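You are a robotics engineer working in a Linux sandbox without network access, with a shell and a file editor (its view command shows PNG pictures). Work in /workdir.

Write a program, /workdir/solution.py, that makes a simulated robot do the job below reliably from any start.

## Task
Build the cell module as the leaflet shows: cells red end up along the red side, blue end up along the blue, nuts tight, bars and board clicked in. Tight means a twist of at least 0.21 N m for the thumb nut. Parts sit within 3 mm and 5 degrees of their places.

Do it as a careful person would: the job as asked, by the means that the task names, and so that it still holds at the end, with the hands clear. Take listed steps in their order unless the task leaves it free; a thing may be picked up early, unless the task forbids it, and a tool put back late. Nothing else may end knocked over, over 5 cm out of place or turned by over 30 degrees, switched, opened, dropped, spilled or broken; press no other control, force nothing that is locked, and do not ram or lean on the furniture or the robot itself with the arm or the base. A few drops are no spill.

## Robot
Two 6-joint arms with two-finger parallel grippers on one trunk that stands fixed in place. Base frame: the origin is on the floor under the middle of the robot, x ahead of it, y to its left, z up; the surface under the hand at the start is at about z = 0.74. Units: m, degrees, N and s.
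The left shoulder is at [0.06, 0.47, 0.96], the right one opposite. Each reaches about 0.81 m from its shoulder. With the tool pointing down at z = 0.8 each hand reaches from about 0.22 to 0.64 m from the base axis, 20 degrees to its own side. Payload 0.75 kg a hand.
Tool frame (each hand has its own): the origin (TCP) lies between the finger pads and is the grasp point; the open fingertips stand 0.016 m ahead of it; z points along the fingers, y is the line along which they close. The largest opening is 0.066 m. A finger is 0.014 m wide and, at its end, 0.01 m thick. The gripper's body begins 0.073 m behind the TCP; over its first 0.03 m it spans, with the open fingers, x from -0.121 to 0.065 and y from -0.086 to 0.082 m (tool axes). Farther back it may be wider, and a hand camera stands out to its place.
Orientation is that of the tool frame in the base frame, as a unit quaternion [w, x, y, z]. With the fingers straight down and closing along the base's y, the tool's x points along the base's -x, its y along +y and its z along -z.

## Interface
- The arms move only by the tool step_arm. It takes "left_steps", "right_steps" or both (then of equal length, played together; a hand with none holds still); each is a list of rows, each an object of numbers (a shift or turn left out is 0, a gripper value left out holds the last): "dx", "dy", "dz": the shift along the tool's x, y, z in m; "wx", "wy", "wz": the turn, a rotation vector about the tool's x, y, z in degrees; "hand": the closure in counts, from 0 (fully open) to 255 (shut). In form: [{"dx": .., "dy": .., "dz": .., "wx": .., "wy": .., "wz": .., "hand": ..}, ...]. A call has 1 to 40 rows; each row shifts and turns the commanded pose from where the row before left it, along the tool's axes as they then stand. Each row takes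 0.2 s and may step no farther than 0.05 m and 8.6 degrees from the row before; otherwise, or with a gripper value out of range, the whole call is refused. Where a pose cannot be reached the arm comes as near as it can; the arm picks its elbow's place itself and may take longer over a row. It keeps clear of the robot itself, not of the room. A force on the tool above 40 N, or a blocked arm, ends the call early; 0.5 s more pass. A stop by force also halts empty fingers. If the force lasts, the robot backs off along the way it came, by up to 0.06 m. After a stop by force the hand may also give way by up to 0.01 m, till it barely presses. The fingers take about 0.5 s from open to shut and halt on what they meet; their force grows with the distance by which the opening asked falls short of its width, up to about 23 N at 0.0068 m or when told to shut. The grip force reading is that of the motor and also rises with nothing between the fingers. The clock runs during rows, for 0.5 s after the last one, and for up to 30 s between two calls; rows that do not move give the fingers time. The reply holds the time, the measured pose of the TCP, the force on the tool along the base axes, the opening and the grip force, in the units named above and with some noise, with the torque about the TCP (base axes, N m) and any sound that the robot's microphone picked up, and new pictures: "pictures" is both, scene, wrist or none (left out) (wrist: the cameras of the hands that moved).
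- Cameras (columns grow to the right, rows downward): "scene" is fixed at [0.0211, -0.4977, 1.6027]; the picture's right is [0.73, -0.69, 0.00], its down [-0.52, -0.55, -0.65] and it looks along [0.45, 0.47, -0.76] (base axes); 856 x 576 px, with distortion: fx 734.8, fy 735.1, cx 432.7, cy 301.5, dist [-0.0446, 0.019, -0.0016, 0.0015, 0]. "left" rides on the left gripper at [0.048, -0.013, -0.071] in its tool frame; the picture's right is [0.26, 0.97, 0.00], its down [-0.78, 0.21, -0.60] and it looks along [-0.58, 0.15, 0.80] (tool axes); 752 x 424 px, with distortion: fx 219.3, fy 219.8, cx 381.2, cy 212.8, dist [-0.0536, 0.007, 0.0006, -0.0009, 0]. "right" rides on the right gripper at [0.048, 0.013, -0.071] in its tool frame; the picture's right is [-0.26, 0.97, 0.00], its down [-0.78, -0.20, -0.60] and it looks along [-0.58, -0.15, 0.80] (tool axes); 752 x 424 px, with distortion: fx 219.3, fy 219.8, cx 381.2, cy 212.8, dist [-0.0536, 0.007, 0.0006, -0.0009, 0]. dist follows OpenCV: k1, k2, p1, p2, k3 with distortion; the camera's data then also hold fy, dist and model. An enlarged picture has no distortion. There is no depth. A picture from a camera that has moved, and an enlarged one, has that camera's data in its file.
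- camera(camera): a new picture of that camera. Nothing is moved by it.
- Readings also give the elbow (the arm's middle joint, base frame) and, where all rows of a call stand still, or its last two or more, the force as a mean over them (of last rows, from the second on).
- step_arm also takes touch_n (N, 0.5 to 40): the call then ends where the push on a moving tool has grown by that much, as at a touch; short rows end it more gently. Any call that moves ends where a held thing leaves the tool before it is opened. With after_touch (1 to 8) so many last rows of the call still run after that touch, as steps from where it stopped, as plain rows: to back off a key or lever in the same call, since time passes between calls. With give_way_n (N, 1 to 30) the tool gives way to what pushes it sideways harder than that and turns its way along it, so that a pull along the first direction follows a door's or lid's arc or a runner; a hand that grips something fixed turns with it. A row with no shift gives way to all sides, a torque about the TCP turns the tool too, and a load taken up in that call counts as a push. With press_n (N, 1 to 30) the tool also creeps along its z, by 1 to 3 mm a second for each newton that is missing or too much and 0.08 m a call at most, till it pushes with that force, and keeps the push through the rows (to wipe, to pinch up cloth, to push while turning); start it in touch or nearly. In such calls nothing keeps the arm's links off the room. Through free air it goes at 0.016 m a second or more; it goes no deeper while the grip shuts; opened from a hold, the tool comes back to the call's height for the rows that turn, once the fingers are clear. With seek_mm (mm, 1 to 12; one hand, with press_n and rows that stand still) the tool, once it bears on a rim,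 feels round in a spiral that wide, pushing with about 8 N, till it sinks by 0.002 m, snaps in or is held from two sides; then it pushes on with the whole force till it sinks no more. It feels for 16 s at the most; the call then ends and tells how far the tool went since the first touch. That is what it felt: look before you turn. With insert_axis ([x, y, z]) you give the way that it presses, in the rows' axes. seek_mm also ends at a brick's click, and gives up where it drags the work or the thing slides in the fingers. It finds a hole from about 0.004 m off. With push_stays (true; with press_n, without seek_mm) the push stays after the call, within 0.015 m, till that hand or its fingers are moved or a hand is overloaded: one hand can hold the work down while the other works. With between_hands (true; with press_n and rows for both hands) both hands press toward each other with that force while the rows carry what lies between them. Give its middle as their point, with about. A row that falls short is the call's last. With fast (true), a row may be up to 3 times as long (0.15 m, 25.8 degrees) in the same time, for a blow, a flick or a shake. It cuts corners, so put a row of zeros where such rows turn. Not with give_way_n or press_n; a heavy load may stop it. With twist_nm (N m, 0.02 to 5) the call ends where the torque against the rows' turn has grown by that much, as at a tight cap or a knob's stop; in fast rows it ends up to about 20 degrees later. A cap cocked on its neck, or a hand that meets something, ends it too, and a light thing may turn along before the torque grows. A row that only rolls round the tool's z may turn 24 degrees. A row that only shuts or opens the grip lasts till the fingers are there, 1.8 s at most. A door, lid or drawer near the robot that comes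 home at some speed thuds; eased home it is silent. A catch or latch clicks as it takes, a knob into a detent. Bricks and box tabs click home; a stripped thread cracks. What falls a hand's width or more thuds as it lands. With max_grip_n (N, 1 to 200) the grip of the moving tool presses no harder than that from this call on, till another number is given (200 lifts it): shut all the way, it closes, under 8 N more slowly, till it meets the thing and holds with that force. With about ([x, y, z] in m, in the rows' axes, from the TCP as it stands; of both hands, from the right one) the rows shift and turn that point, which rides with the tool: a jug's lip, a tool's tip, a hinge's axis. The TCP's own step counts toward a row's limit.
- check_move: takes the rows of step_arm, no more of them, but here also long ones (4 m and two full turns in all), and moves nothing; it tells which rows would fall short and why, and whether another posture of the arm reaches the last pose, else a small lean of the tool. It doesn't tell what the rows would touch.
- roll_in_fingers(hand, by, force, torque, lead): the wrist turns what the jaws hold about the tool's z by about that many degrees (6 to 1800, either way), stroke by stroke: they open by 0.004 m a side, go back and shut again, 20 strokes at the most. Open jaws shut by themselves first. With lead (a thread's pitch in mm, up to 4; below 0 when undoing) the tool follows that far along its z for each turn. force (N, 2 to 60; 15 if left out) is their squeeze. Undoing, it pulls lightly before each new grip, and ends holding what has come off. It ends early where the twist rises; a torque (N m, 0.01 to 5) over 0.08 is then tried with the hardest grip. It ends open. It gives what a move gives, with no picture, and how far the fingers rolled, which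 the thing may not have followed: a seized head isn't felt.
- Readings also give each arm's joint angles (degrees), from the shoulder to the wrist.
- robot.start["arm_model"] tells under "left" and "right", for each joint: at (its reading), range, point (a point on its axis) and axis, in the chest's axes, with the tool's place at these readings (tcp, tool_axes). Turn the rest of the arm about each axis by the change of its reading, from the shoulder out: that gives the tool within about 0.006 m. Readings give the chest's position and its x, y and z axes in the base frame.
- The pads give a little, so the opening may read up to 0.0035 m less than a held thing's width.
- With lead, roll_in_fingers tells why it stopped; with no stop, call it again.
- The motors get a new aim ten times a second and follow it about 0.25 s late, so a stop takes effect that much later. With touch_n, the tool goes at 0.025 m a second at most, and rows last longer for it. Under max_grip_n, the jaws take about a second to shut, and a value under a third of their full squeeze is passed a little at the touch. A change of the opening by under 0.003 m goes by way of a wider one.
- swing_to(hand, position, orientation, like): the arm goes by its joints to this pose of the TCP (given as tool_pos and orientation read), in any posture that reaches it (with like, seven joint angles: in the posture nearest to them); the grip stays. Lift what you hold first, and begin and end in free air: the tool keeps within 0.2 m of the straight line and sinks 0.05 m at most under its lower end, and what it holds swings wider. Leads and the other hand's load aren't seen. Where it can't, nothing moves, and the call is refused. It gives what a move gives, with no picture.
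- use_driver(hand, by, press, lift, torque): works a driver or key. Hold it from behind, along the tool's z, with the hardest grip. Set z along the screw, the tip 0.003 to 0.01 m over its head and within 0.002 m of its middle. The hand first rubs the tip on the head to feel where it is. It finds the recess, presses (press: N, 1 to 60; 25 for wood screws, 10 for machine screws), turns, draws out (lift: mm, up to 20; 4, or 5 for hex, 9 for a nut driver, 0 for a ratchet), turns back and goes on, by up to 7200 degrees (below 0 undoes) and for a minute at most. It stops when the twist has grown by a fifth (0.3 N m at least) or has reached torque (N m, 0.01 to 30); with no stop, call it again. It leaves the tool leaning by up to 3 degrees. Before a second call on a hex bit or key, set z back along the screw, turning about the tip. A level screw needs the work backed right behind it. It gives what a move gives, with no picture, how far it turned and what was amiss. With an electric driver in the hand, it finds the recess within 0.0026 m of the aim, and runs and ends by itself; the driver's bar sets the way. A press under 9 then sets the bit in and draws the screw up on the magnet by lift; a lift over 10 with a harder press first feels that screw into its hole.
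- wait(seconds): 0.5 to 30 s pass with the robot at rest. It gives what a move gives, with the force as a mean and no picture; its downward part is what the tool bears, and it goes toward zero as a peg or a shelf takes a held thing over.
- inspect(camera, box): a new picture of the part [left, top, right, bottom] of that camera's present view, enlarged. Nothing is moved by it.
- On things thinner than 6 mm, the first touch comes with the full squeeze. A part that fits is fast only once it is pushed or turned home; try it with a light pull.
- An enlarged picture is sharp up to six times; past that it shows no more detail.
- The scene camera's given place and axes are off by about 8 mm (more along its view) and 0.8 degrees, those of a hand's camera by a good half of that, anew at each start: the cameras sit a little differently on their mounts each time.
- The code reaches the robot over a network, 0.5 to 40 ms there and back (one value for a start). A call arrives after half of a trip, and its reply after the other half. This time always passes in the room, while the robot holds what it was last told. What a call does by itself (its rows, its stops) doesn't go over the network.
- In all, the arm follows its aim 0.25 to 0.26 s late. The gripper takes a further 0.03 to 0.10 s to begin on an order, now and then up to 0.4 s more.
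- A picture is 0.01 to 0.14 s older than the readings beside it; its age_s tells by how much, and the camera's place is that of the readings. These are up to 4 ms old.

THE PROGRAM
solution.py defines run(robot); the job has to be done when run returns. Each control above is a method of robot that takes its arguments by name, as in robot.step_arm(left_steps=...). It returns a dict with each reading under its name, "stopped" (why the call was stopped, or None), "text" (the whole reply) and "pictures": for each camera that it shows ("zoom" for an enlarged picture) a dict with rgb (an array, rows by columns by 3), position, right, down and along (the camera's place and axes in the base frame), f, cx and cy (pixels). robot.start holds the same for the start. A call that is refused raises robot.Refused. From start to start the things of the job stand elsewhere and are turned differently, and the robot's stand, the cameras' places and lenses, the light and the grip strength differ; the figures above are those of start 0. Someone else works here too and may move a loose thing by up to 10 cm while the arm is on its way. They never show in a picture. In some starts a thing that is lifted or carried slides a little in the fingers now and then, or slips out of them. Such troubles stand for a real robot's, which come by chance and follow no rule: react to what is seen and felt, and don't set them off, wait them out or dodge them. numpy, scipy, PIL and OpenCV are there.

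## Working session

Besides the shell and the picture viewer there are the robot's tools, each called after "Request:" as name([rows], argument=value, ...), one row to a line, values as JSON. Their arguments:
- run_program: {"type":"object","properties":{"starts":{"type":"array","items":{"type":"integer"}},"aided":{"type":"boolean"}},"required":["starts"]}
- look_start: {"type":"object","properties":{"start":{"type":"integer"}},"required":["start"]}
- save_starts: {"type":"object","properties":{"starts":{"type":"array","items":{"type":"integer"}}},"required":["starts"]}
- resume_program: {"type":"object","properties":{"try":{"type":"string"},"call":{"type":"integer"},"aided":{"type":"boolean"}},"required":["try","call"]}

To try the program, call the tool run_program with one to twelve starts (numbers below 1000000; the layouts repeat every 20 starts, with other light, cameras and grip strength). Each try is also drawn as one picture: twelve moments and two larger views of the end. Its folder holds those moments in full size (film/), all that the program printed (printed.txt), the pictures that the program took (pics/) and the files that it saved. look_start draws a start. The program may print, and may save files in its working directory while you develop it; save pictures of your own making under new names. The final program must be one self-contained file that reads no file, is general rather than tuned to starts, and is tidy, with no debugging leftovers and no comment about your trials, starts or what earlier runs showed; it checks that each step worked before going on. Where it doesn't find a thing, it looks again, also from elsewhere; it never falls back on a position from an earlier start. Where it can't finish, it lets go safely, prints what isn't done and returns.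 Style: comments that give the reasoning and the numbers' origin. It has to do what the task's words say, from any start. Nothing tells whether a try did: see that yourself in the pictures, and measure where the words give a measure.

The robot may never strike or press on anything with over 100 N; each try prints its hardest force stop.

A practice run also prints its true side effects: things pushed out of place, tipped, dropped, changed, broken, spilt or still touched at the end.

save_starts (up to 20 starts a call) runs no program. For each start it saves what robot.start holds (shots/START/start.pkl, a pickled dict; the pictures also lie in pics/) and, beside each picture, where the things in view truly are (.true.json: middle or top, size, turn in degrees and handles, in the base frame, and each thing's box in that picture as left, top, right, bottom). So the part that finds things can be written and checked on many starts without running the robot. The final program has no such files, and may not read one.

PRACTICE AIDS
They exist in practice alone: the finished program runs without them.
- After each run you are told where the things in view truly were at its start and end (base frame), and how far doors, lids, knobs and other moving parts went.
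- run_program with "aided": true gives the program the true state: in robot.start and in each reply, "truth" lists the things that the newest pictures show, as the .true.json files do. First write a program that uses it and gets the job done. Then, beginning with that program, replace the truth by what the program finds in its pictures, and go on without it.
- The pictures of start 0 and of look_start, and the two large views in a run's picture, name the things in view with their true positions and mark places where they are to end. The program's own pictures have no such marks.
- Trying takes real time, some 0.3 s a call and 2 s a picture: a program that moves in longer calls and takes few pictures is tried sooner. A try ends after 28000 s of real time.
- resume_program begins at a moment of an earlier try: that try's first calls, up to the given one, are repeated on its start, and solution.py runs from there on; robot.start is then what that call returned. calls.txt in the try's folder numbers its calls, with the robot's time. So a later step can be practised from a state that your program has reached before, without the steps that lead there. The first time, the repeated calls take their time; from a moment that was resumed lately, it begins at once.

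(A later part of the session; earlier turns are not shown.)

Request:
run_program(starts=[224,225,226,227,228,229,230,231,232,233,234,235])

```text
start 224: the program ran to its end; ended at 1649 s after 1040 calls; force stops 0; side effects: none; picture: runs/030_start224/film.png
truly, at the start (base frame, m): black cell holder middle [0.395, 0.055, 0.788], turned -6.0 degrees; round cell middle [0.349, 0.368, 0.775], turned -115.0 degrees; round cell middle [0.373, 0.316, 0.78], turned -111.0 degrees; round cell middle [0.355, 0.269, 0.78], turned -111.0 degrees; round cell middle [0.338, 0.223, 0.78], turned -111.0 degrees; round cell middle [0.442, 0.344, 0.78], turned -111.0 degrees; round cell middle [0.424, 0.297, 0.78], turned -111.0 degrees; round cell middle [0.407, 0.25, 0.78], turned -111.0 degrees; round cell middle [0.526, 0.119, 0.775], turned -140.0 degrees; cooling strip middle [0.366, -0.08, 0.762], turned 135.0 degrees; white top holder middle [0.384, -0.239, 0.756], turned 81.0 degrees; thumb nut middle [0.457, -0.047, 0.749], turned -96.0 degrees; red collector bar middle [0.549, -0.19, 0.755], turned 157.0 degrees; thumb nut middle [0.655, -0.105, 0.749], turned -146.0 degrees; blue collector bar middle [0.53, -0.361, 0.755], turned 118.0 degrees; green monitor board middle [0.599, 0.032, 0.764], turned -105.0 degrees
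truly, at the end (base frame, m): black cell holder middle [0.393, 0.066, 0.788], turned 4.0 degrees; round cell middle [0.378, 0.089, 0.781], turned -154.0 degrees; round cell middle [0.356, 0.04, 0.781], turned -85.0 degrees; round cell middle [0.353, 0.087, 0.781], turned -56.0 degrees; round cell middle [0.382, 0.041, 0.781], turned -32.0 degrees; round cell middle [0.404, 0.091, 0.781], turned -130.0 degrees; round cell middle [0.407, 0.043, 0.781], turned -42.0 degrees; round cell middle [0.433, 0.044, 0.781], turned -65.0 degrees; round cell middle [0.43, 0.092, 0.781], turned -125.0 degrees; cooling strip middle [0.393, 0.066, 0.768], turned 4.0 degrees; white top holder middle [0.393, 0.066, 0.824], turned 4.0 degrees; thumb nut middle [0.323, 0.061, 0.831], turned -126.0 degrees; red collector bar middle [0.395, 0.039, 0.837], turned -176.0 degrees; thumb nut middle [0.463, 0.07, 0.83], turned -19.0 degrees; blue collector bar middle [0.391, 0.094, 0.837], turned 4.0 degrees; green monitor board middle [0.393, 0.066, 0.848], turned -177.0 degrees
left []

start 225: the program ran to its end; ended at 1521 s after 1060 calls; force stops 0; side effects: none; picture: runs/030_start225/film.png
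truly, at the start (base frame, m): black cell holder middle [0.367, -0.1, 0.788], turned -3.0 degrees; round cell middle [0.494, 0.221, 0.775], turned -155.0 degrees; round cell middle [0.355, 0.179, 0.78], turned -90.0 degrees; round cell middle [0.354, 0.129, 0.78], turned -90.0 degrees; round cell middle [0.354, 0.079, 0.78], turned -90.0 degrees; round cell middle [0.552, 0.217, 0.775], turned 34.0 degrees; round cell middle [0.41, 0.179, 0.78], turned -90.0 degrees; round cell middle [0.409, 0.129, 0.78], turned -90.0 degrees; round cell middle [0.488, 0.092, 0.775], turned -2.0 degrees; cooling strip middle [0.575, 0.028, 0.762], turned 117.0 degrees; white top holder middle [0.386, -0.245, 0.756], turned -153.0 degrees; thumb nut middle [0.531, -0.244, 0.749], turned -14.0 degrees; red collector bar middle [0.476, -0.364, 0.755], turned 28.0 degrees; thumb nut middle [0.629, -0.337, 0.749], turned 126.0 degrees; blue collector bar middle [0.537, -0.094, 0.755], turned -75.0 degrees; green monitor board middle [0.605, -0.214, 0.764], turned -83.0 degrees
truly, at the end (base frame, m): black cell holder middle [0.366, -0.101, 0.788], turned -3.0 degrees; round cell middle [0.381, -0.077, 0.781], turned 120.0 degrees; round cell middle [0.352, -0.123, 0.781], turned -158.0 degrees; round cell middle [0.378, -0.125, 0.781], turned -165.0 degrees; round cell middle [0.326, -0.122, 0.781], turned -69.0 degrees; round cell middle [0.355, -0.075, 0.781], turned -52.0 degrees; round cell middle [0.404, -0.126, 0.781], turned -152.0 degrees; round cell middle [0.329, -0.074, 0.781], turned 94.0 degrees; round cell middle [0.407, -0.078, 0.781], turned -50.0 degrees; cooling strip middle [0.367, -0.1, 0.768], turned 177.0 degrees; white top holder middle [0.367, -0.1,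 0.824], turned -4.0 degrees; thumb nut middle [0.297, -0.096, 0.831], turned 136.0 degrees; red collector bar middle [0.365, -0.127, 0.837], turned 177.0 degrees; thumb nut middle [0.436, -0.105, 0.83], turned 22.0 degrees; blue collector bar middle [0.369, -0.072, 0.837], turned -3.0 degrees; green monitor board middle [0.367, -0.1, 0.848], turned -3.0 degrees
left []

start 226: the program ran to its end; ended at 1694 s after 1155 calls; force stops 0; side effects: none; picture: runs/030_start226/film.png
truly, at the start (base frame, m): black cell holder middle [0.441, -0.133, 0.788], turned -92.0 degrees; round cell middle [0.287, 0.273, 0.775], turned -179.0 degrees; round cell middle [0.402, 0.175, 0.78], turned -90.0 degrees; round cell middle [0.402, 0.125, 0.78], turned -90.0 degrees; round cell middle [0.402, 0.075, 0.78], turned -90.0 degrees; round cell middle [0.457, 0.225, 0.78], turned -90.0 degrees; round cell middle [0.457, 0.175, 0.78], turned -90.0 degrees; round cell middle [0.457, 0.125, 0.78], turned -90.0 degrees; round cell middle [0.584, -0.029, 0.775], turned 61.0 degrees; cooling strip middle [0.602, -0.37, 0.762], turned -60.0 degrees; white top holder middle [0.327, -0.322, 0.756], turned -98.0 degrees; thumb nut middle [0.595, -0.263, 0.749], turned -173.0 degrees; red collector bar middle [0.417, -0.368, 0.755], turned -102.0 degrees; thumb nut middle [0.537, -0.122, 0.749], turned 77.0 degrees; blue collector bar middle [0.496, -0.409, 0.755], turned -56.0 degrees; green monitor board middle [0.642, -0.175, 0.764], turned -76.0 degrees
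truly, at the end (base frame, m): black cell holder middle [0.439, -0.138, 0.788], turned -92.0 degrees; round cell middle [0.414, -0.176, 0.781], turned -150.0 degrees; round cell middle [0.414, -0.149, 0.781], turned -103.0 degrees; round cell middle [0.464, -0.1, 0.781], turned -137.0 degrees; round cell middle [0.416, -0.098, 0.781], turned -175.0 degrees; round cell middle [0.463, -0.126, 0.781], turned 116.0 degrees; round cell middle [0.462, -0.152, 0.781], turned 121.0 degrees; round cell middle [0.461, -0.177, 0.781], turned -29.0 degrees; cooling strip middle [0.438, -0.138, 0.768], turned 88.0 degrees; white top holder middle [0.439, -0.138, 0.824], turned -92.0 degrees; thumb nut middle [0.441, -0.068, 0.83], turned -166.0 degrees; red collector bar middle [0.412, -0.137, 0.837], turned -92.0 degrees; thumb nut middle [0.436, -0.208, 0.83], turned -60.0 degrees; blue collector bar middle [0.467, -0.139, 0.836], turned -92.0 degrees; green monitor board middle [0.439, -0.138, 0.848], turned -92.0 degrees; cell rack middle [0.429, 0.151, 0.751], turned -90.0 degrees
left []

start 227: the program ran to its end; ended at 1338 s after 955 calls; force stops 0; side effects: none; picture: runs/030_start227/film.png
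truly, at the start (base frame, m): black cell holder middle [0.379, -0.086, 0.788], turned 138.0 degrees; round cell middle [0.336, 0.242, 0.775], turned 161.0 degrees; round cell middle [0.357, 0.154, 0.78], turned -76.0 degrees; round cell middle [0.369, 0.105, 0.78], turned -76.0 degrees; round cell middle [0.381, 0.057, 0.78], turned -76.0 degrees; round cell middle [0.399, 0.216, 0.78], turned -76.0 degrees; round cell middle [0.411, 0.167, 0.78], turned -76.0 degrees; round cell middle [0.423, 0.118, 0.78], turned -76.0 degrees; round cell middle [0.572, 0.001, 0.775], turned 30.0 degrees; cooling strip middle [0.559, -0.125, 0.762], turned -36.0 degrees; white top holder middle [0.345, -0.488, 0.756], turned 132.0 degrees; thumb nut middle [0.579, -0.302, 0.749], turned -42.0 degrees; red collector bar middle [0.352, -0.247, 0.755], turned 73.0 degrees; thumb nut middle [0.405, -0.353, 0.749], turned 177.0 degrees; blue collector bar middle [0.455, -0.293, 0.755], turned -103.0 degrees; green monitor board middle [0.52, -0.281, 0.764], turned -91.0 degrees
truly, at the end (base frame, m): black cell holder middle [0.38, -0.091, 0.788], turned 138.0 degrees; round cell middle [0.367, -0.047, 0.781], turned -7.0 degrees; round cell middle [0.354, -0.1, 0.781], turned 171.0 degrees; round cell middle [0.406, -0.082, 0.781], turned 7.0 degrees; round cell middle [0.425, -0.1, 0.781], turned -123.0 degrees; round cell middle [0.393, -0.135, 0.781], turned 67.0 degrees; round cell middle [0.374, -0.117, 0.781], turned 16.0 degrees; round cell middle [0.387, -0.065, 0.781], turned -82.0 degrees; round cell middle [0.335, -0.083, 0.781], turned 54.0 degrees; cooling strip middle [0.38, -0.091, 0.768], turned -42.0 degrees; white top holder middle [0.38, -0.091, 0.824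], turned 138.0 degrees; thumb nut middle [0.328, -0.044, 0.83], turned -97.0 degrees; red collector bar middle [0.398, -0.071, 0.837], turned 138.0 degrees; thumb nut middle [0.432, -0.138, 0.831], turned -122.0 degrees; blue collector bar middle [0.361, -0.112, 0.836], turned -42.0 degrees; green monitor board middle [0.38, -0.091, 0.848], turned -42.0 degrees
left []

start 228: the program ran to its end; ended at 1478 s after 1008 calls; force stops 0; side effects: none; picture: runs/030_start228/film.png
truly, at the start (base frame, m): black cell holder middle [0.411, -0.071, 0.788], turned -10.0 degrees; round cell middle [0.311, 0.185, 0.775], turned -25.0 degrees; round cell middle [0.39, 0.183, 0.78], turned -94.0 degrees; round cell middle [0.387, 0.133, 0.78], turned -94.0 degrees; round cell middle [0.384, 0.083, 0.78], turned -94.0 degrees; round cell middle [0.42, 0.313, 0.775], turned -137.0 degrees; round cell middle [0.445, 0.18, 0.78], turned -94.0 degrees; round cell middle [0.442, 0.13, 0.78], turned -94.0 degrees; round cell middle [0.559, -0.006, 0.775], turned 105.0 degrees; cooling strip middle [0.556, 0.205, 0.762], turned 72.0 degrees; white top holder middle [0.46, -0.439, 0.756], turned 108.0 degrees; thumb nut middle [0.464, -0.182, 0.749], turned -93.0 degrees; red collector bar middle [0.605, -0.307, 0.755], turned 16.0 degrees; thumb nut middle [0.606, -0.417, 0.749], turned 21.0 degrees; blue collector bar middle [0.379, -0.216, 0.755], turned -17.0 degrees; green monitor board middle [0.615, -0.108, 0.764], turned -64.0 degrees
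truly, at the end (base frame, m): black cell holder middle [0.41, -0.071, 0.788], turned -10.0 degrees; round cell middle [0.402, -0.045, 0.781], turned -33.0 degrees; round cell middle [0.445, -0.101, 0.781], turned -178.0 degrees; round cell middle [0.394, -0.092, 0.781], turned 180.0 degrees; round cell middle [0.368, -0.087, 0.781], turned -74.0 degrees; round cell middle [0.376, -0.04, 0.781], turned 156.0 degrees; round cell middle [0.428, -0.049, 0.781], turned 59.0 degrees; round cell middle [0.419, -0.096, 0.781], turned -56.0 degrees; cooling strip middle [0.411, -0.071, 0.768], turned 170.0 degrees; white top holder middle [0.411, -0.07, 0.824], turned -11.0 degrees; thumb nut middle [0.479, -0.083, 0.83], turned -156.0 degrees; red collector bar middle [0.406, -0.097, 0.837], turned -11.0 degrees; thumb nut middle [0.341, -0.058, 0.831], turned 143.0 degrees; blue collector bar middle [0.416, -0.043, 0.837], turned 170.0 degrees; green monitor board middle [0.411, -0.07, 0.848], turned -10.0 degrees; cell rack middle [0.414, 0.153, 0.751], turned -93.0 degrees
left []

start 229: the program ran to its end; ended at 1346 s after 939 calls; force stops 0; side effects: none; picture: runs/030_start229/film.png
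truly, at the start (base frame, m): black cell holder middle [0.309, -0.068, 0.788], turned 62.0 degrees; round cell middle [0.376, 0.307, 0.775], turned -166.0 degrees; round cell middle [0.382, 0.188, 0.78], turned -87.0 degrees; round cell middle [0.385, 0.138, 0.78], turned -87.0 degrees; round cell middle [0.387, 0.088, 0.78], turned -87.0 degrees; round cell middle [0.579, 0.207, 0.775], turned -76.0 degrees; round cell middle [0.437, 0.191, 0.78], turned -87.0 degrees; round cell middle [0.439, 0.141, 0.78], turned -87.0 degrees; round cell middle [0.441, -0.215, 0.775], turned 22.0 degrees; cooling strip middle [0.517, 0.043, 0.762], turned -110.0 degrees; white top holder middle [0.315, -0.355, 0.756], turned -78.0 degrees; thumb nut middle [0.429, -0.068, 0.749], turned -101.0 degrees; red collector bar middle [0.407, -0.354, 0.755], turned -89.0 degrees; thumb nut middle [0.482, -0.074, 0.749], turned -179.0 degrees; blue collector bar middle [0.509, -0.268, 0.755], turned 85.0 degrees; green monitor board middle [0.568, -0.109, 0.764], turned -88.0 degrees
truly, at the end (base frame, m): black cell holder middle [0.307, -0.069, 0.788], turned 63.0 degrees; round cell middle [0.346, -0.046, 0.781], turned -71.0 degrees; round cell middle [0.268, -0.093, 0.781], turned 6.0 degrees; round cell middle [0.303, -0.024, 0.781], turned 97.0 degrees; round cell middle [0.335, -0.069, 0.781], turned -128.0 degrees; round cell middle [0.323, -0.091, 0.781], turned -141.0 degrees; round cell middle [0.28, -0.07, 0.781], turned 104.0 degrees; round cell middle [0.292, -0.047, 0.781], turned 113.0 degrees; round cell middle [0.311, -0.114, 0.781], turned 35.0 degrees; cooling strip middle [0.307, -0.07, 0.768], turned -117.0 degrees; white top holder middle [0.307, -0.068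, 0.824], turned 63.0 degrees; thumb nut middle [0.339, -0.007, 0.83], turned 92.0 degrees; red collector bar middle [0.331, -0.081, 0.837], turned -117.0 degrees; thumb nut middle [0.276, -0.131, 0.832], turned -118.0 degrees; blue collector bar middle [0.282, -0.056, 0.837], turned 63.0 degrees; green monitor board middle [0.307, -0.068, 0.849], turned -117.0 degrees
left []

start 230: the program ran to its end; ended at 1490 s after 995 calls; force stops 0; side effects: none; picture: runs/030_start230/film.png
truly, at the start (base frame, m): black cell holder middle [0.378, -0.11, 0.788], turned 9.0 degrees; round cell middle [0.333, 0.084, 0.775], turned 20.0 degrees; round cell middle [0.437, 0.179, 0.78], turned -78.0 degrees; round cell middle [0.447, 0.13, 0.78], turned -78.0 degrees; round cell middle [0.457, 0.081, 0.78], turned -78.0 degrees; round cell middle [0.481, 0.239, 0.78], turned -78.0 degrees; round cell middle [0.491, 0.19, 0.78], turned -78.0 degrees; round cell middle [0.501, 0.141, 0.78], turned -78.0 degrees; round cell middle [0.568, 0.007, 0.775], turned 33.0 degrees; cooling strip middle [0.47, 0.009, 0.762], turned 18.0 degrees; white top holder middle [0.349, -0.356, 0.756], turned -112.0 degrees; thumb nut middle [0.645, -0.307, 0.749], turned -2.0 degrees; red collector bar middle [0.453, -0.351, 0.755], turned 72.0 degrees; thumb nut middle [0.578, -0.328, 0.749], turned 140.0 degrees; blue collector bar middle [0.513, -0.155, 0.755], turned 104.0 degrees; green monitor board middle [0.603, -0.237, 0.764], turned -56.0 degrees
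truly, at the end (base frame, m): black cell holder middle [0.379, -0.111, 0.788], turned 10.0 degrees; round cell middle [0.344, -0.141, 0.781], turned 52.0 degrees; round cell middle [0.395, -0.132, 0.781], turned -151.0 degrees; round cell middle [0.362, -0.089, 0.781], turned 56.0 degrees; round cell middle [0.336, -0.094, 0.781], turned 84.0 degrees; round cell middle [0.37, -0.136, 0.781], turned -139.0 degrees; round cell middle [0.387, -0.084, 0.781], turned 55.0 degrees; round cell middle [0.421, -0.127, 0.781], turned -145.0 degrees; round cell middle [0.413, -0.08, 0.781], turned -65.0 degrees; cooling strip middle [0.379, -0.111, 0.768], turned -170.0 degrees; white top holder middle [0.379, -0.11, 0.824], turned 10.0 degrees; thumb nut middle [0.447, -0.099, 0.83], turned -56.0 degrees; red collector bar middle [0.384, -0.137, 0.837], turned -170.0 degrees; thumb nut middle [0.31, -0.123, 0.831], turned -105.0 degrees; blue collector bar middle [0.374, -0.083, 0.837], turned -170.0 degrees; green monitor board middle [0.379, -0.11, 0.848], turned 10.0 degrees
left []

start 231: the program ran to its end; ended at 1513 s after 1043 calls; force stops 0; side effects: none; picture: runs/030_start231/film.png
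truly, at the start (base frame, m): black cell holder middle [0.398, -0.064, 0.788], turned -32.0 degrees; round cell middle [0.304, 0.301, 0.775], turned 64.0 degrees; round cell middle [0.44, 0.19, 0.78], turned -89.0 degrees; round cell middle [0.441, 0.14, 0.78], turned -89.0 degrees; round cell middle [0.442, 0.09, 0.78], turned -89.0 degrees; round cell middle [0.494, 0.241, 0.78], turned -89.0 degrees; round cell middle [0.495, 0.191, 0.78], turned -89.0 degrees; round cell middle [0.496, 0.141, 0.78], turned -89.0 degrees; round cell middle [0.497, 0.091, 0.78], turned -89.0 degrees; cooling strip middle [0.57, 0.006, 0.762], turned -28.0 degrees; white top holder middle [0.339, -0.262, 0.756], turned -83.0 degrees; thumb nut middle [0.475, -0.21, 0.749], turned -99.0 degrees; red collector bar middle [0.461, -0.381, 0.755], turned 133.0 degrees; thumb nut middle [0.693, -0.268, 0.749], turned -94.0 degrees; blue collector bar middle [0.55, -0.331, 0.755], turned -74.0 degrees; green monitor board middle [0.616, -0.189, 0.764], turned -111.0 degrees
truly, at the end (base frame, m): black cell holder middle [0.397, -0.066, 0.788], turned -32.0 degrees; round cell middle [0.417, -0.107, 0.781], turned -49.0 degrees; round cell middle [0.377, -0.025, 0.781], turned 67.0 degrees; round cell middle [0.399, -0.039, 0.781], turned 20.0 degrees; round cell middle [0.373, -0.079, 0.781], turned -57.0 degrees; round cell middle [0.351, -0.065, 0.781], turned 41.0 degrees; round cell middle [0.395, -0.093, 0.781], turned -101.0 degrees; round cell middle [0.421, -0.053, 0.781], turned 14.0 degrees; round cell middle [0.442, -0.066, 0.781], turned 10.0 degrees; cooling strip middle [0.397, -0.067, 0.768], turned 148.0 degrees; white top holder middle [0.397, -0.065, 0.824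], turned -32.0 degrees; thumb nut middle [0.337, -0.029, 0.831], turned -70.0 degrees; red collector bar middle [0.382, -0.089, 0.837], turned 148.0 degrees; thumb nut middle [0.456, -0.103, 0.83], turned -68.0 degrees; blue collector bar middle [0.55, -0.331, 0.755], turned -74.0 degrees; green monitor board middle [0.616, -0.189, 0.764], turned -111.0 degrees
CRASH
left ['bars', 'board']

start 232: the program ran to its end; ended at 1514 s after 1042 calls; force stops 0; side effects: none; picture: runs/030_start232/film.png
truly, at the start (base frame, m): black cell holder middle [0.315, -0.108, 0.788], turned -109.0 degrees; round cell middle [0.301, 0.285, 0.775], turned 76.0 degrees; round cell middle [0.405, 0.236, 0.78], turned -101.0 degrees; round cell middle [0.395, 0.187, 0.78], turned -101.0 degrees; round cell middle [0.386, 0.138, 0.78], turned -101.0 degrees; round cell middle [0.468, 0.275, 0.78], turned -101.0 degrees; round cell middle [0.459, 0.226, 0.78], turned -101.0 degrees; round cell middle [0.449, 0.177, 0.78], turned -101.0 degrees; round cell middle [0.436, 0.063, 0.775], turned 136.0 degrees; cooling strip middle [0.565, 0.008, 0.762], turned -22.0 degrees; white top holder middle [0.407, -0.319, 0.756], turned -67.0 degrees; thumb nut middle [0.545, -0.263, 0.749], turned 141.0 degrees; red collector bar middle [0.443, -0.146, 0.755], turned 107.0 degrees; thumb nut middle [0.509, -0.059, 0.749], turned 130.0 degrees; blue collector bar middle [0.618, -0.265, 0.755], turned -60.0 degrees; green monitor board middle [0.55, -0.152, 0.764], turned -105.0 degrees
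truly, at the end (base frame, m): black cell holder middle [0.314, -0.108, 0.788], turned -109.0 degrees; round cell middle [0.35, -0.079, 0.781], turned -36.0 degrees; round cell middle [0.341, -0.104, 0.781], turned 128.0 degrees; round cell middle [0.279, -0.137, 0.781], turned -130.0 degrees; round cell middle [0.288, -0.113, 0.781], turned -80.0 degrees; round cell middle [0.304, -0.064, 0.781], turned -73.0 degrees; round cell middle [0.333, -0.128, 0.781], turned 102.0 degrees; round cell middle [0.325, -0.153, 0.781], turned 124.0 degrees; round cell middle [0.296, -0.089, 0.781], turned 69.0 degrees; cooling strip middle [0.315, -0.108, 0.768], turned 71.0 degrees; white top holder middle [0.315, -0.109, 0.824], turned -109.0 degrees; thumb nut middle [0.337, -0.042, 0.831], turned -99.0 degrees; red collector bar middle [0.289, -0.1, 0.837], turned 72.0 degrees; thumb nut middle [0.292, -0.175, 0.83], turned 86.0 degrees; blue collector bar middle [0.341, -0.117, 0.837], turned -109.0 degrees; green monitor board middle [0.315, -0.109, 0.848], turned -109.0 degrees
left []

start 233: the program ran to its end; ended at 1525 s after 1035 calls; force stops 0; side effects: none; picture: runs/030_start233/film.png
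truly, at the start (base frame, m): black cell holder middle [0.388, 0.059, 0.788], turned -154.0 degrees; round cell middle [0.408, 0.387, 0.775], turned -14.0 degrees; round cell middle [0.402, 0.275, 0.78], turned -90.0 degrees; round cell middle [0.402, 0.225, 0.78], turned -90.0 degrees; round cell middle [0.402, 0.175, 0.78], turned -90.0 degrees; round cell middle [0.585, 0.329, 0.775], turned -92.0 degrees; round cell middle [0.457, 0.275, 0.78], turned -90.0 degrees; round cell middle [0.457, 0.225, 0.78], turned -90.0 degrees; round cell middle [0.532, 0.048, 0.775], turned -47.0 degrees; cooling strip middle [0.615, 0.062, 0.762], turned 112.0 degrees; white top holder middle [0.389, -0.303, 0.756], turned 81.0 degrees; thumb nut middle [0.467, -0.072, 0.749], turned -54.0 degrees; red collector bar middle [0.489, -0.146, 0.755], turned 153.0 degrees; thumb nut middle [0.637, -0.265, 0.749], turned -84.0 degrees; blue collector bar middle [0.628, -0.143, 0.755], turned -174.0 degrees; green monitor board middle [0.603, -0.042, 0.764], turned -85.0 degrees
truly, at the end (base frame, m): black cell holder middle [0.388, 0.058, 0.788], turned -154.0 degrees; round cell middle [0.413, 0.096, 0.781], turned -52.0 degrees; round cell middle [0.39, 0.085, 0.781], turned -6.0 degrees; round cell middle [0.343, 0.062, 0.781], turned -10.0 degrees; round cell middle [0.366, 0.073, 0.781], turned -7.0 degrees; round cell middle [0.434, 0.054, 0.781], turned 167.0 degrees; round cell middle [0.387, 0.031, 0.781], turned 112.0 degrees; round cell middle [0.411, 0.042, 0.781], turned 90.0 degrees; round cell middle [0.364, 0.019, 0.781], turned 4.0 degrees; cooling strip middle [0.388, 0.058, 0.768], turned -153.0 degrees; white top holder middle [0.388, 0.057, 0.824],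 turned -154.0 degrees; thumb nut middle [0.451, 0.089, 0.831], turned -7.0 degrees; red collector bar middle [0.376, 0.082, 0.837], turned -154.0 degrees; thumb nut middle [0.325, 0.027, 0.83], turned -141.0 degrees; blue collector bar middle [0.401, 0.032, 0.836], turned -154.0 degrees; green monitor board middle [0.388, 0.057, 0.848], turned 27.0 degrees
left []

start 234: the program ran to its end; ended at 1385 s after 957 calls; force stops 0; side effects: none; picture: runs/030_start234/film.png
truly, at the start (base frame, m): black cell holder middle [0.378, -0.071, 0.788], turned -45.0 degrees; round cell middle [0.308, 0.355, 0.775], turned 142.0 degrees; round cell middle [0.349, 0.183, 0.78], turned -91.0 degrees; round cell middle [0.347, 0.133, 0.78], turned -91.0 degrees; round cell middle [0.346, 0.084, 0.78], turned -91.0 degrees; round cell middle [0.405, 0.232, 0.78], turned -91.0 degrees; round cell middle [0.404, 0.182, 0.78], turned -91.0 degrees; round cell middle [0.402, 0.132, 0.78], turned -91.0 degrees; round cell middle [0.51, 0.003, 0.775], turned -11.0 degrees; cooling strip middle [0.557, 0.065, 0.762], turned -85.0 degrees; white top holder middle [0.338, -0.402, 0.756], turned -98.0 degrees; thumb nut middle [0.55, -0.074, 0.749], turned 34.0 degrees; red collector bar middle [0.459, -0.275, 0.755], turned 96.0 degrees; thumb nut middle [0.512, -0.232, 0.749], turned 106.0 degrees; blue collector bar middle [0.469, -0.402, 0.755], turned -119.0 degrees; green monitor board middle [0.639, -0.082, 0.764], turned -101.0 degrees
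truly, at the end (base frame, m): black cell holder middle [0.379, -0.072, 0.788], turned -46.0 degrees; round cell middle [0.369, -0.028, 0.781], turned -148.0 degrees; round cell middle [0.387, -0.046, 0.781], turned 163.0 degrees; round cell middle [0.389, -0.116, 0.781], turned 164.0 degrees; round cell middle [0.353, -0.08, 0.781], turned -31.0 degrees; round cell middle [0.405, -0.065, 0.781], turned 166.0 degrees; round cell middle [0.423, -0.083, 0.781], turned 10.0 degrees; round cell middle [0.335, -0.061, 0.781], turned 29.0 degrees; round cell middle [0.37, -0.098, 0.781], turned -12.0 degrees; cooling strip middle [0.379, -0.072, 0.768], turned -46.0 degrees; white top holder middle [0.379, -0.072, 0.824], turned -46.0 degrees; thumb nut middle [0.428, -0.122, 0.83], turned -16.0 degrees; red collector bar middle [0.36, -0.091, 0.837], turned 134.0 degrees; thumb nut middle [0.33, -0.022, 0.831], turned 142.0 degrees; blue collector bar middle [0.469, -0.402, 0.755], turned -119.0 degrees; green monitor board middle [0.639, -0.082, 0.764], turned -101.0 degrees
CRASH
left ['bars', 'board']

start 235: the program ran to its end; ended at 1378 s after 937 calls; force stops 0; side effects: none; picture: runs/030_start235/film.png
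truly, at the start (base frame, m): black cell holder middle [0.326, -0.052, 0.788], turned -121.0 degrees; round cell middle [0.451, 0.302, 0.775], turned 166.0 degrees; round cell middle [0.324, 0.221, 0.78], turned -100.0 degrees; round cell middle [0.316, 0.172, 0.78], turned -100.0 degrees; round cell middle [0.308, 0.123, 0.78], turned -100.0 degrees; round cell middle [0.387, 0.262, 0.78], turned -100.0 degrees; round cell middle [0.379, 0.212, 0.78], turned -100.0 degrees; round cell middle [0.37, 0.163, 0.78], turned -100.0 degrees; round cell middle [0.447, -0.107, 0.775], turned 161.0 degrees; cooling strip middle [0.614, 0.156, 0.762], turned 13.0 degrees; white top holder middle [0.363, -0.314, 0.756], turned 141.0 degrees; thumb nut middle [0.461, -0.047, 0.749], turned 30.0 degrees; red collector bar middle [0.542, -0.372, 0.755], turned 31.0 degrees; thumb nut middle [0.486, -0.197, 0.749], turned 64.0 degrees; blue collector bar middle [0.58, -0.286, 0.755], turned 30.0 degrees; green monitor board middle [0.596, -0.102, 0.764], turned -61.0 degrees
truly, at the end (base frame, m): black cell holder middle [0.326, -0.054, 0.788], turned -121.0 degrees; round cell middle [0.326, -0.008, 0.781], turned 163.0 degrees; round cell middle [0.286, -0.075, 0.781], turned -178.0 degrees; round cell middle [0.299, -0.052, 0.781], turned -145.0 degrees; round cell middle [0.367, -0.033, 0.781], turned 104.0 degrees; round cell middle [0.327, -0.099, 0.781], turned 114.0 degrees; round cell middle [0.34, -0.077, 0.781], turned 91.0 degrees; round cell middle [0.353, -0.055, 0.781], turned 90.0 degrees; round cell middle [0.313, -0.03, 0.781], turned -178.0 degrees; cooling strip middle [0.326, -0.054, 0.768], turned -121.0 degrees; white top holder middle [0.327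, -0.054, 0.824], turned -121.0 degrees; thumb nut middle [0.29, -0.114, 0.83], turned -11.0 degrees; red collector bar middle [0.303, -0.04, 0.837], turned 59.0 degrees; thumb nut middle [0.362, 0.006, 0.831], turned 111.0 degrees; blue collector bar middle [0.35, -0.068, 0.836], turned 59.0 degrees; cell rack middle [0.347, 0.192, 0.751], turned -100.0 degrees
CRASH
left ['bars', 'board']
```

```bash
cd /workdir; for s in 231 234 235; do tail -22 runs/030_start$s/log.txt | cut -c1-170; echo; done | head -60; dev/S 030 170 10
```

```text
  File "/workdir/dev/harness.py", line 92, in whole
    try: stage()
         ~~~~~^^
  File "/workdir/src/p9_job.py", line 780, in build
    (self.click_in if seat.kind in CLICKING else self.fill)(seat)
    ~~~~~~~~~~~~~~~~~~~~~~~~~~~~~~~~~~~~~~~~~~~~~~~~~~~~~~~^^^^^^
  File "/workdir/src/p9_job.py", line 761, in click_in
    self.persist(self.press, suspect)
    ~~~~~~~~~~~~^^^^^^^^^^^^^^^^^^^^^
  File "/workdir/src/p9_job.py", line 721, in persist
    return action(*arguments)
  File "/workdir/src/p9_job.py", line 471, in press
    arm.sink(part.pose @ way, 1.5 * seat.force)
    ~~~~~~~~^^^^^^^^^^^^^^^^^^^^^^^^^^^^^^^^^^^
  File "/workdir/src/p7_arm.py", line 276, in sink
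    for share in np.linspace(0, force, 2 + force // 7)[1:]:
                 ~~~~~~~~~~~^^^^^^^^^^^^^^^^^^^^^^^^^^
    num = operator.index(num)
TypeError: 'float' object cannot be interpreted as an integer

END ['bars', 'board'] 1 cpu 145

  File "/workdir/dev/harness.py", line 92, in whole
    try: stage()
         ~~~~~^^
  File "/workdir/src/p9_job.py", line 780, in build
    (self.click_in if seat.kind in CLICKING else self.fill)(seat)
    ~~~~~~~~~~~~~~~~~~~~~~~~~~~~~~~~~~~~~~~~~~~~~~~~~~~~~~~^^^^^^
  File "/workdir/src/p9_job.py", line 761, in click_in
    self.persist(self.press, suspect)
    ~~~~~~~~~~~~^^^^^^^^^^^^^^^^^^^^^
  File "/workdir/src/p9_job.py", line 721, in persist
    return action(*arguments)
  File "/workdir/src/p9_job.py", line 471, in press
    arm.sink(part.pose @ way, 1.5 * seat.force)
    ~~~~~~~~^^^^^^^^^^^^^^^^^^^^^^^^^^^^^^^^^^^
  File "/workdir/src/p7_arm.py", line 276, in sink
    for share in np.linspace(0, force, 2 + force // 7)[1:]:
                 ~~~~~~~~~~~^^^^^^^^^^^^^^^^^^^^^^^^^^
    num = operator.index(num)
TypeError: 'float' object cannot be interpreted as an integer

END ['bars', 'board'] 1 cpu 129

  File "/workdir/dev/harness.py", line 92, in whole
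    try: stage()
         ~~~~~^^
  File "/workdir/src/p9_job.py", line 780, in build
    (self.click_in if seat.kind in CLICKING else self.fill)(seat)
    ~~~~~~~~~~~~~~~~~~~~~~~~~~~~~~~~~~~~~~~~~~~~~~~~~~~~~~~^^^^^^
  File "/workdir/src/p9_job.py", line 761, in click_in
    self.persist(self.press, suspect)
    ~~~~~~~~~~~~^^^^^^^^^^^^^^^^^^^^^
  File "/workdir/src/p9_job.py", line 721, in persist
    return action(*arguments)
  File "/workdir/src/p9_job.py", line 471, in press
    arm.sink(part.pose @ way, 1.5 * seat.force)
    ~~~~~~~~^^^^^^^^^^^^^^^^^^^^^^^^^^^^^^^^^^^
== 030_start224
139 t=243 TROUBLE the cell slipped out of the left hand
152 t=259 searched []
661 t=1071 drawn 0.007 (-3.6 26.2 -0.0)
  !#1025 heard: pop
END [] 3 cpu 172
== 030_start225
END [] 3 cpu 145
== 030_start226
72 t=147 TROUBLE the cell slipped out of the right hand
87 t=179 searched []
1052 t=1546 TROUBLE the red bar wouldn't go in
  !#1088 heard: pop
END [] 3 cpu 156
== 030_start227
END [] 3 cpu 131
== 030_start228
END [] 3 cpu 147
== 030_start229
END [] 3 cpu 128
== 030_start230
39 t=125 searched []
END [] 3 cpu 148
== 030_start231
  !#1031 heard: pop
TypeError: 'float' object cannot be interpreted as an integer
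END ['bars', 'board'] 1 cpu 145
== 030_start232
END [] 3 cpu 139
== 030_start233
END [] 3 cpu 168
== 030_start234
  !#943 heard: pop
TypeError: 'float' object cannot be interpreted as an integer
END ['bars', 'board'] 1 cpu 129
== 030_start235
  !#885 heard: pop
  !#925 heard: pop
TypeError: 'float' object cannot be interpreted as an integer
END ['bars', 'board'] 2 cpu 131
```

```bash
cd /workdir && dev/L 030 229 900 | sed -n '/fetch top/,$p' | cut -c1-700
```

```text
422 t=662 fetch top right 0 cost 0.6427 (314.9 -353.2 756.1)
   look#428 2 red bar=0.53/0.87/0.8 
431 t=679 took top [-1.0 0.2 -1.3|-0.1 -0.5 0.3] 0.0507
   look#433 1 top=0.94/0.88/0.7 
433 t=681 deliver right 0 0.7183 inf
   look#437 4 top=0.78/0.81/0.7 
   look#439 3 top=0.79/0.79/0.7 
440 t=694 above [0.2 0.1 26.6|0.0 -0.1 0.2]
452 t=703 sunk [1.3 -0.5 -0.7|0.0 -0.3 0.1] 0
   look#454 3 holder=0.68/0.95/0.2 top=0.76/0.81/0.7 
454 t=704 seen [-0.1 -0.3 0.1|0.6 -0.2 -0.1]
458 t=708 left [-0.2 -0.5 0.0|0.4 -0.1 -0.1] verdict 3 0
458 t=708 fetch nut right 0 cost 0.1975 (477.6 -69.9 749.2)
467 t=724 took nut [0.1 -0.3 0.9|-0.1 0.1 0.1] 0.0288
   look#469 2 nut=1.00/0.96/0.9 
469 t=726 deliver right 0 0.01461 inf
   look#473 4 nut=0.97/0.86/0.9 
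   look#475 4 nut=0.88/0.95/0.9 
476 t=739 above [-0.9 0.2 12.7|0.1 -0.1 -0.2]
483 t=744 sunk [0.9 -1.9 -1.5|-0.1 -0.3 -0.1] 0
   look#485 2 nut=0.94/0.95/0.8 
485 t=745 seen [0.4 -0.8 -1.6|-0.1 -0.6 -0.2]
489 t=749 left [-0.3 -0.7 -0.3|-0.2 -0.3 0.0] verdict 3 0
495 t=756 slack 7.519 (304.8 -66.8 740.0) 62.81
498 t=760 grip 0.0291 [0.1 0.6 -0.5|0.2 0.0 -0.0]
505 t=772 slack 6.482 (304.3 -66.8 739.9) 62.91
508 t=778 grip 0.029 [-1.0 -0.7 -0.5|-0.0 0.1 0.3]
515 t=791 slack 5.511 (303.6 -67.2 739.9) 63.33
518 t=796 grip 0.029 [0.0 -0.1 -1.7|-0.1 -0.1 0.2]
525 t=808 slack 4.483 (303.7 -67.1 739.8) 63.43
528 t=813 grip 0.0289 [1.2 -0.2 -0.6|0.1 0.2 -0.4]
535 t=825 slack 3.249 (303.8 -67.1 739.7) 63.33
538 t=830 grip 0.0292 [-0.8 -0.8 -0.7|-0.1 -0.1 0.1]
545 t=843 slack 2.158 (303.3 -66.9 739.7) 63.59
548 t=848 grip 0.029 [0.3 -0.5 -0.3|0.1 0.1 0.1]
555 t=858 slack 1.197 (303.6 -67.1 739.7) 63.59
555 t=858 fetch nut right 0 cost 0.3288 (424.5 -64.3 749.2)
564 t=874 took nut [0.4 0.8 1.7|0.0 0.2 -0.1] 0.0283
   look#566 1 nut=1.00/1.01/0.9 
566 t=875 deliver right 0 0.05593 inf
   look#570 5 nut=1.00/0.84/0.9 
   look#572 3 nut=1.00/0.99/0.9 
573 t=884 above [-0.3 -0.9 14.0|-0.1 0.3 -0.1]
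581 t=890 sunk [1.1 -1.2 -1.2|-0.1 -0.3 0.0] 0
   look#583 3 nut=0.94/0.98/0.8 
583 t=891 seen [0.7 -0.8 -1.3|-0.3 -0.6 -0.1]
   look#587 5 rack=0.59/0.84/0.4 
587 t=895 left [-0.2 -0.5 -0.1|-0.7 -0.3 0.0] verdict 3 0
594 t=916 slack 7.822 (302.8 -67.8 740.0) 63.99
597 t=922 grip 0.0289 [-0.3 -0.7 -2.6|0.3 0.1 0.1]
604 t=933 slack 6.816 (303.0 -68.5 740.0) 64.05
607 t=938 grip 0.0291 [-0.2 0.3 -1.9|0.0 0.3 0.4]
614 t=948 slack 5.749 (302.9 -68.4 740.0) 64.16
617 t=953 grip 0.0289 [-0.6 0.0 0.7|0.1 -0.3 0.2]
624 t=963 slack 4.793 (302.8 -68.5 740.0) 64.18
627 t=969 grip 0.0285 [-0.2 0.3 1.2|-0.1 -0.1 -0.0]
634 t=982 slack 3.801 (302.8 -68.4 740.0) 64.19
637 t=988 grip 0.0283 [-0.2 0.6 0.8|-0.2 -0.2 0.2]
644 t=997 slack 2.795 (302.9 -68.6 740.0) 64.2
647 t=1003 grip 0.0285 [-0.4 -0.2 1.6|0.0 -0.0 -0.0]
654 t=1012 slack 1.972 (302.9 -68.4 740.0) 64.14
657 t=1018 grip 0.0285 [-0.6 -0.0 1.1|-0.1 -0.1 -0.3]
-126.7:0.04 -119.1:0.11 -110.9:0.07 -103.1:0.06 -95.09:0.13 -86.97:0.08 -79.06:0.02 -71.29:0.09 -63.22:0.10 -55.11:0.08 -46.89:0.03 -39.1:0.09 -31.17:0.05 -23.01:-0.02 -14.73:-0.02 -6.97:0.03 1.028:0.11 9.122:0.07 17.34:0.01 25.19:0.03 32.81:0.09 40.94:0.06 48.87:0.01 56.91:0.09 64.85:0.08 73.1:0.02 80.99:0.09 89.11:0.02 97.01:-0.00 105:0.08 112.9:0.01 120.8:0.02 129.3:0.01 137.1:0.00 696 t=1054 slack 0.9854 (303.0 -68.7 740.0) 64.07
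699 t=1061 grip 0.0288 [0.2 1.3 -0.6|0.0 -0.0 0.1]
-127.3:0.10 -119.6:0.10 -111.7:0.09 -103.4:0.10 -95.7:0.09 -87.4:0.06 -79.33:0.02 -71.48:0.06 -63.43:0.10 -55.87:0.10 -47.66:0.04 -39.65:0.06 -31.57:0.04 -23.49:0.08 -15.42:0.09 -7.611:0.11 0.416:0.07 8.726:0.05 16.5:0.05 24.48:0.05 32.47:0.03 40.29:0.04 48.38:0.05 56.74:0.04 64.57:0.12 72.33:0.11 80.18:0.09 88.5:0.07 96.33:0.14 104.2:0.10 112.5:0.09 120.2:0.10 128.3:0.12 136.6:0.02 738 t=1097 slack 0.123 (302.9 -68.7 740.0) 64.13
741 t=1103 grip 0.0285 [-0.3 -0.7 -0.2|-0.2 -0.1 -0.0]
-127.4:0.11 -119.4:0.10 -111.5:0.08 -103.4:0.12 -95.31:0.07 -87.2:0.09 -79.43:0.08 -71.73:0.07 -63.59:0.05 -55.39:0.13 -47.26:0.05 -39.55:0.08 -31.44:0.09 -23.48:0.11 -15.45:0.09 -7.42:0.13 0.163:0.13 8.35:0.11 16.13:0.18 23.96:0.16 31.43:0.25 34.46:0.20 37.53:0.25 39.6:0.40 41.99:0.48 766 t=1125 firm 2 (0.9 2.4 -0.7)
771 t=1129 done -0.05902 (303.2 -68.7 740.0) 64.03
778 t=1148 slack 0.4607 (303.0 -68.0 740.1) 63.98
781 t=1153 grip 0.0288 [0.4 1.0 -0.2|0.0 -0.1 -0.2]
-128.6:0.18 -120.7:0.21 -117.4:0.21 -114.8:0.26 -111.9:0.27 -108.7:0.27 -105.9:0.29 -102.8:0.31 -99.94:0.28 -96.99:0.29 -93.38:0.18 -85.72:0.29 -82.76:0.30 -79.91:0.29 -76.8:0.28 -73.62:0.18 -65.86:0.29 -62.86:0.33 -59.73:0.34 -56.87:0.33 -53.93:0.30 -50.79:0.33 -47.95:0.29 -44.75:0.27 -41.64:0.31 -39.05:0.30 -35.7:0.37 -32.68:0.24 -29.89:0.29 -27.03:0.35 -23.87:0.33 -20.79:0.30 -18.17:0.36 -14.69:0.36 -11.55:0.22 -8.791:0.34 -5.806:0.39 -2.978:0.35 0.1231:0.28 2.97:0.29 6.232:0.31 9.03:0.34 12.01:0.30 15.23:0.29 17.83:0.37 826 t=1187 firm 21 (-0.6 -0.0 -0.8)
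831 t=1191 done 0.005556 (302.4 -67.3 740.1) 63.76
838 t=1210 slack 0.0629 (302.6 -68.1 740.2) 63.6
841 t=1215 grip 0.0286 [-0.4 0.7 -1.9|0.3 0.0 0.1]
-129.7:0.35 -126.2:0.31 -122.6:0.25 -119.3:0.24 -116.4:0.19 -113.8:0.23 -111.5:0.39 -109.4:0.50 849 t=1221 firm 4 (-0.0 -0.1 -0.1)
854 t=1226 done 0.06501 (302.5 -68.5 740.2) 63.83
854 t=1226 fetch red bar right 0 cost 0.6329 (406.9 -351.1 754.9)
864 t=1248 took red bar [0.5 -0.1 -0.3|0.0 0.2 0.2] 0.0119
   look#866 1 red bar=1.00/1.01/0.6 
866 t=1249 deliver right 0 0.6439 inf
   look#870 5 red bar=0.91/0.99/0.7 
   look#872 4 red bar=0.65/0.64/0.7 
873 t=1260 above [-0.5 -0.6 10.5|-0.0 0.3 -0.3]
  !#878 heard: snap
878 t=1264 sunk [0.8 0.0 -0.7|-0.1 -0.3 0.0] 1
882 t=1268 left [0.1 -0.0 0.0|0.8 0.7 -0.1] verdict 3 1
882 t=1268 fetch blue bar right 0 cost 0.7173 (507.1 -263.9 754.6)
891 t=1281 took blue bar [-0.9 -0.6 0.7|-0.1 -0.2 -0.1] 0.0117
   look#893 1 blue bar=1.00/1.01/0.7 
893 t=1282 deliver right 0 0.6744 inf
   look#897 5 blue bar=0.92/0.98/0.7 
   look#899 4 blue bar=0.79/1.01/0.7 nut=0.63/1.01/0.5 
900 t=1293 above [1.3 0.2 12.1|0.3 -0.0 -0.1]
  !#905 heard: snap
905 t=1297 sunk [1.0 -0.3 -0.2|-0.0 -0.1 0.1] 1
   look#909 7 nut=0.65/0.99/0.6 
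909 t=1300 left [0.1 -0.1 0.2|0.3 0.9 -0.0] verdict 3 2
909 t=1300 fetch board right 16 cost 2.985 (564.1 -104.1 763.9)
   look#915 3 leaflet=0.62/0.88/0.4 
918 t=1316 took board [1.7 -0.6 1.5|-0.1 0.2 -0.2] 0.0392
   look#920 3 board=0.74/0.99/0.6 
920 t=1318 deliver right 16 2.298 inf
   look#924 6 board=0.84/0.98/0.6 
   look#926 7 board=0.72/0.98/0.6 nut=0.67/0.99/0.8 
927 t=1330 above [1.1 -0.4 16.0|0.1 0.2 0.0]
  !#933 heard: snap
933 t=1335 sunk [0.7 -0.7 0.7|-0.1 0.1 0.0] 1
   look#937 9 nut=0.67/1.01/0.8 
937 t=1338 left [0.2 -0.4 0.3|0.7 0.5 0.0] verdict 3 3
END [] 3 cpu 128
```

```bash
cd /workdir && dev/W 030 226 1020 1160 170; dev/W 030 230 1 45 260
```

```text
1021 t=1505 done 0.414 (435.2 -145.0 740.0) -92.86
1021 t=1505 fetch red bar right 0 cost 0.5473 (410.2 -375.1 754.8)
1030 t=1520 took red bar [-0.3 -1.6 -0.3|-0.0 -0.3 0.3] 0.0117
   look#1032 2 red bar=1.00/1.00/0.6 
1032 t=1521 deliver right 0 0.5589 inf
   look#1036 5 red bar=0.95/1.00/0.6 
   look#1038 5 red bar=0.71/1.00/0.6 
1039 t=1533 above [-0.6 0.5 10.9|0.1 0.1 -0.1]
1047 t=1540 sunk [-0.2 -0.0 -1.3|0.1 -0.0 0.1] 0
   look#1049 3 cell=0.00/0.64/0.2 
1049 t=1541 slid [10.4 -0.3 -9.5|0.7 37.8 1.4]
1049 t=1541 seen [0.2 -11.5 8.5|-37.8 -0.5 -0.6]
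   look#1052 6 red bar=0.82/0.85/0.3 top=0.54/0.49/0.3 red bar=0.12/0.64/0.5 cell=0.53/0.71/0.3 cell=0.00/0.74/0.3 cell=0.64/0.78/0.3 cell=0.61/0.88/0.2 top=0.54/0.49/0.4
1052 t=1546 held part not found
1052 t=1546 TROUBLE the red bar wouldn't go in
   look#1057 4 red bar=0.23/0.93/0.5 red bar=0.62/0.68/0.5 red bar=0.61/0.99/0.6 
   bare 1 311
   look#1066 3 rack=0.41/0.64/0.5 
1066 t=1571 fetch red bar right 0 cost 0.8366 (341.5 -439.9 755.3)
1075 t=1585 took red bar [1.7 0.7 0.4|0.0 0.1 0.2] 0.0118
   look#1077 2 red bar=0.96/1.00/0.7 
1077 t=1587 deliver right 0 0.5537 inf
   look#1081 5 red bar=0.84/0.98/0.7 
   look#1083 5 red bar=0.73/0.98/0.6 
1084 t=1600 above [-1.2 -0.3 9.7|0.1 -0.0 0.3]
  !#1087 heard: snap
1087 t=1603 sunk [-0.2 0.6 0.4|-0.0 0.4 -0.0] 1
  !#1088 heard: pop
1091 t=1606 left [-0.1 0.1 0.3|-0.5 -1.3 -0.0] verdict 3 0
  !#1098 heard: snap
1099 t=1618 pressed red bar right 0 0.026 1
1099 t=1618 fetch blue bar right 0 cost 0.5476 (489.5 -419.1 754.7)
1108 t=1630 took blue bar [2.1 -1.9 0.5|0.3 0.2 0.3] 0.0118
   look#1110 1 blue bar=1.00/1.01/0.7 
1110 t=1632 deliver right 0 0.5158 inf
   look#1114 5 blue bar=0.89/1.00/0.7 
   look#1116 5 blue bar=0.74/1.01/0.6 
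1117 t=1644 above [0.1 0.2 11.1|0.1 0.1 0.1]
  !#1121 heard: snap
1121 t=1647 sunk [-0.1 0.5 -0.5|0.1 0.2 -0.0] 1
1125 t=1650 left [-0.1 -0.3 0.0|-0.9 -0.1 0.0] verdict 3 2
1125 t=1650 fetch board right 24 cost 4.302 (638.5 -186.8 763.6)
   look#1129 2 leaflet=0.34/0.49/0.9 +leaflet=0.75/0.84/0.8 ('GONE', ['leaflet'])
1135 t=1666 took board [0.5 -1.8 0.1|0.3 0.3 0.1] 0.0388
   look#1137 3 board=0.73/0.97/0.6 
1137 t=1667 deliver right 24 4.036 inf
   look#1141 6 red bar=0.43/1.01/0.7 board=0.91/0.87/0.6 nut=0.69/1.01/0.8 
   look#1143 7 red bar=0.53/1.00/0.7 board=0.69/0.91/0.6 nut=0.68/1.00/0.8 
1144 t=1680 above [-0.7 -1.1 16.0|-0.1 0.1 0.2]
  !#1149 heard: snap
1149 t=1684 sunk [-0.1 0.1 1.3|0.1 0.1 0.1] 1
   look#1153 8 red bar=0.50/0.99/0.7 nut=0.68/1.01/0.8 
1153 t=1687 left [-0.1 0.3 0.3|-0.5 -0.2 0.1] verdict 3 3
END [] 3 cpu 156
   look#5 0 +holder=0.99/0.97/1.0 +rack=0.98/0.92/0.9 +strip=0.85/0.96/1.0 +blue bar=0.98/0.98/1.0 +board=0.93/0.99/1.0 +nut=1.00/0.96/0.8 +nut=1.00/0.80/0.8 +cell=0.98/0.85/1.0 +cell=0.99/0.94/1.0 +cell=1.00/0.96/1.0 +cell=0.98/0.93/1.0 
   look#7 5 nut=0.04/0.46/1.0 +leaflet=0.77/0.90/0.9 
   look#9 5 +red bar=1.00/0.99/1.0 
   look#11 5 +top=0.98/0.98/1.0 
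   look#15 5 top=0.63/1.01/0.2 
   look#18 8 +cell=0.97/0.93/1.0 +cell=0.98/0.89/0.9 +cell=0.98/0.92/1.0 
   look#22 1 cell=0.33/0.43/1.0 
   look#24 3 cell=0.24/0.38/0.8 ('GONE', ['cell'])
   look#26 5 +cell=1.00/0.88/1.0 
   look#28 9 cell=0.67/0.66/0.9 cell=0.14/0.35/1.0 cell=0.57/0.74/1.0 ('GONE', ['cell'])
33 t=95 phantom nut (803.6 -277.9 749.2)
   look#36 10 +cell=0.92/0.94/1.0 
   look#39 14 +nut=0.86/0.92/0.8 
39 t=125 searched []
39 t=125 fetch strip right -16 cost 4.612 (467.6 16.3 761.9)
```

```bash
cd /workdir && for r in 029 030; do for d in runs/${r}_start*; do echo -n "$(basename $d): "; sed -n '/fetch red bar/,$p' $d/log.txt | grep -E " sunk | pressed |heard|TROUBLE" | sed -E 's/.*heard: (snap|pop|thud).*/\1/; s/.*sunk \[([^|]*)\|.*/[\1]/; s/.*pressed.*/PRESS/; s/.*TROUBLE.*/TROUBLE/' | tr '\n' ' '; echo; done; done
```

```text
029_start212: snap [0.2 0.3 -0.5] snap [-0.5 0.4 0.2] snap [0.1 0.1 1.4] 
029_start213: snap [-1.8 0.0 0.3] snap [-0.1 -0.7 0.0] snap [-1.3 -0.5 1.5] 
029_start214: snap [-0.7 1.2 -0.6] snap [-0.5 1.4 -0.1] [0.7 -1.2 1.1] snap PRESS 
029_start215: snap [-0.5 0.7 -0.1] snap [-0.5 0.1 -0.1] snap [-0.3 0.8 1.6] 
029_start216: snap [-0.0 0.8 -0.2] snap [0.2 0.8 -0.4] snap [-0.1 1.2 1.8] 
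029_start217: snap [-0.0 1.5 0.8] snap [-0.2 1.0 -0.0] snap [-0.5 1.0 2.0] 
029_start218: snap [-1.3 0.9 -0.0] snap [-1.1 0.6 0.0] snap [-1.0 0.2 2.2] 
029_start219: snap [1.0 -0.9 -1.0] snap [1.2 -1.1 -0.1] snap [1.0 -1.0 -0.3] 
029_start220: snap [0.4 -0.9 -0.6] snap [0.1 -1.2 0.3] snap [-0.2 -1.2 0.7] 
029_start221: snap [0.5 0.8 -0.2] snap [0.2 0.8 -1.4] snap [0.3 2.0 0.4] pop snap PRESS 
029_start222: snap [-0.6 0.4 -0.4] pop snap PRESS snap [-0.7 0.1 0.0] snap [-0.3 0.5 1.6] pop snap PRESS 
029_start223: snap [-0.5 1.7 -0.5] snap [-0.8 1.0 0.2] snap [0.0 1.1 1.1] pop snap PRESS 
030_start224: snap [-0.9 0.6 0.5] snap [-0.3 -1.4 0.8] snap [-0.6 0.6 3.7] pop snap PRESS 
030_start225: snap [1.8 0.7 -0.3] snap [1.7 0.8 -0.1] snap [1.4 0.7 1.9] 
030_start226: [-0.2 -0.0 -1.3] TROUBLE snap [-0.2 0.6 0.4] pop snap PRESS snap [-0.1 0.5 -0.5] snap [-0.1 0.1 1.3] 
030_start227: snap [0.4 -0.5 -0.1] snap [0.5 -1.0 -0.3] snap [0.4 -0.9 0.8] 
030_start228: snap [-0.9 0.8 0.8] snap [-1.2 0.1 -0.2] snap [-0.9 0.9 1.6] 
030_start229: snap [0.8 0.0 -0.7] snap [1.0 -0.3 -0.2] snap [0.7 -0.7 0.7] 
030_start230: snap [0.0 -1.0 -0.2] snap [0.0 -1.7 -0.3] snap [0.3 -0.8 1.2] 
030_start231: snap [0.7 0.3 0.1] pop snap 
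030_start232: snap [0.0 -0.4 -0.4] snap [-0.3 0.5 -0.7] snap [-0.3 0.4 0.7] 
030_start233: snap [-1.0 -1.1 0.3] snap [-0.6 -1.7 0.5] snap [0.4 -1.5 2.1] 
030_start234: snap [-0.2 0.3 -0.2] pop snap 
030_start235: snap [0.3 0.1 -0.2] pop snap PRESS snap [0.0 0.9 -1.5] pop snap 
```

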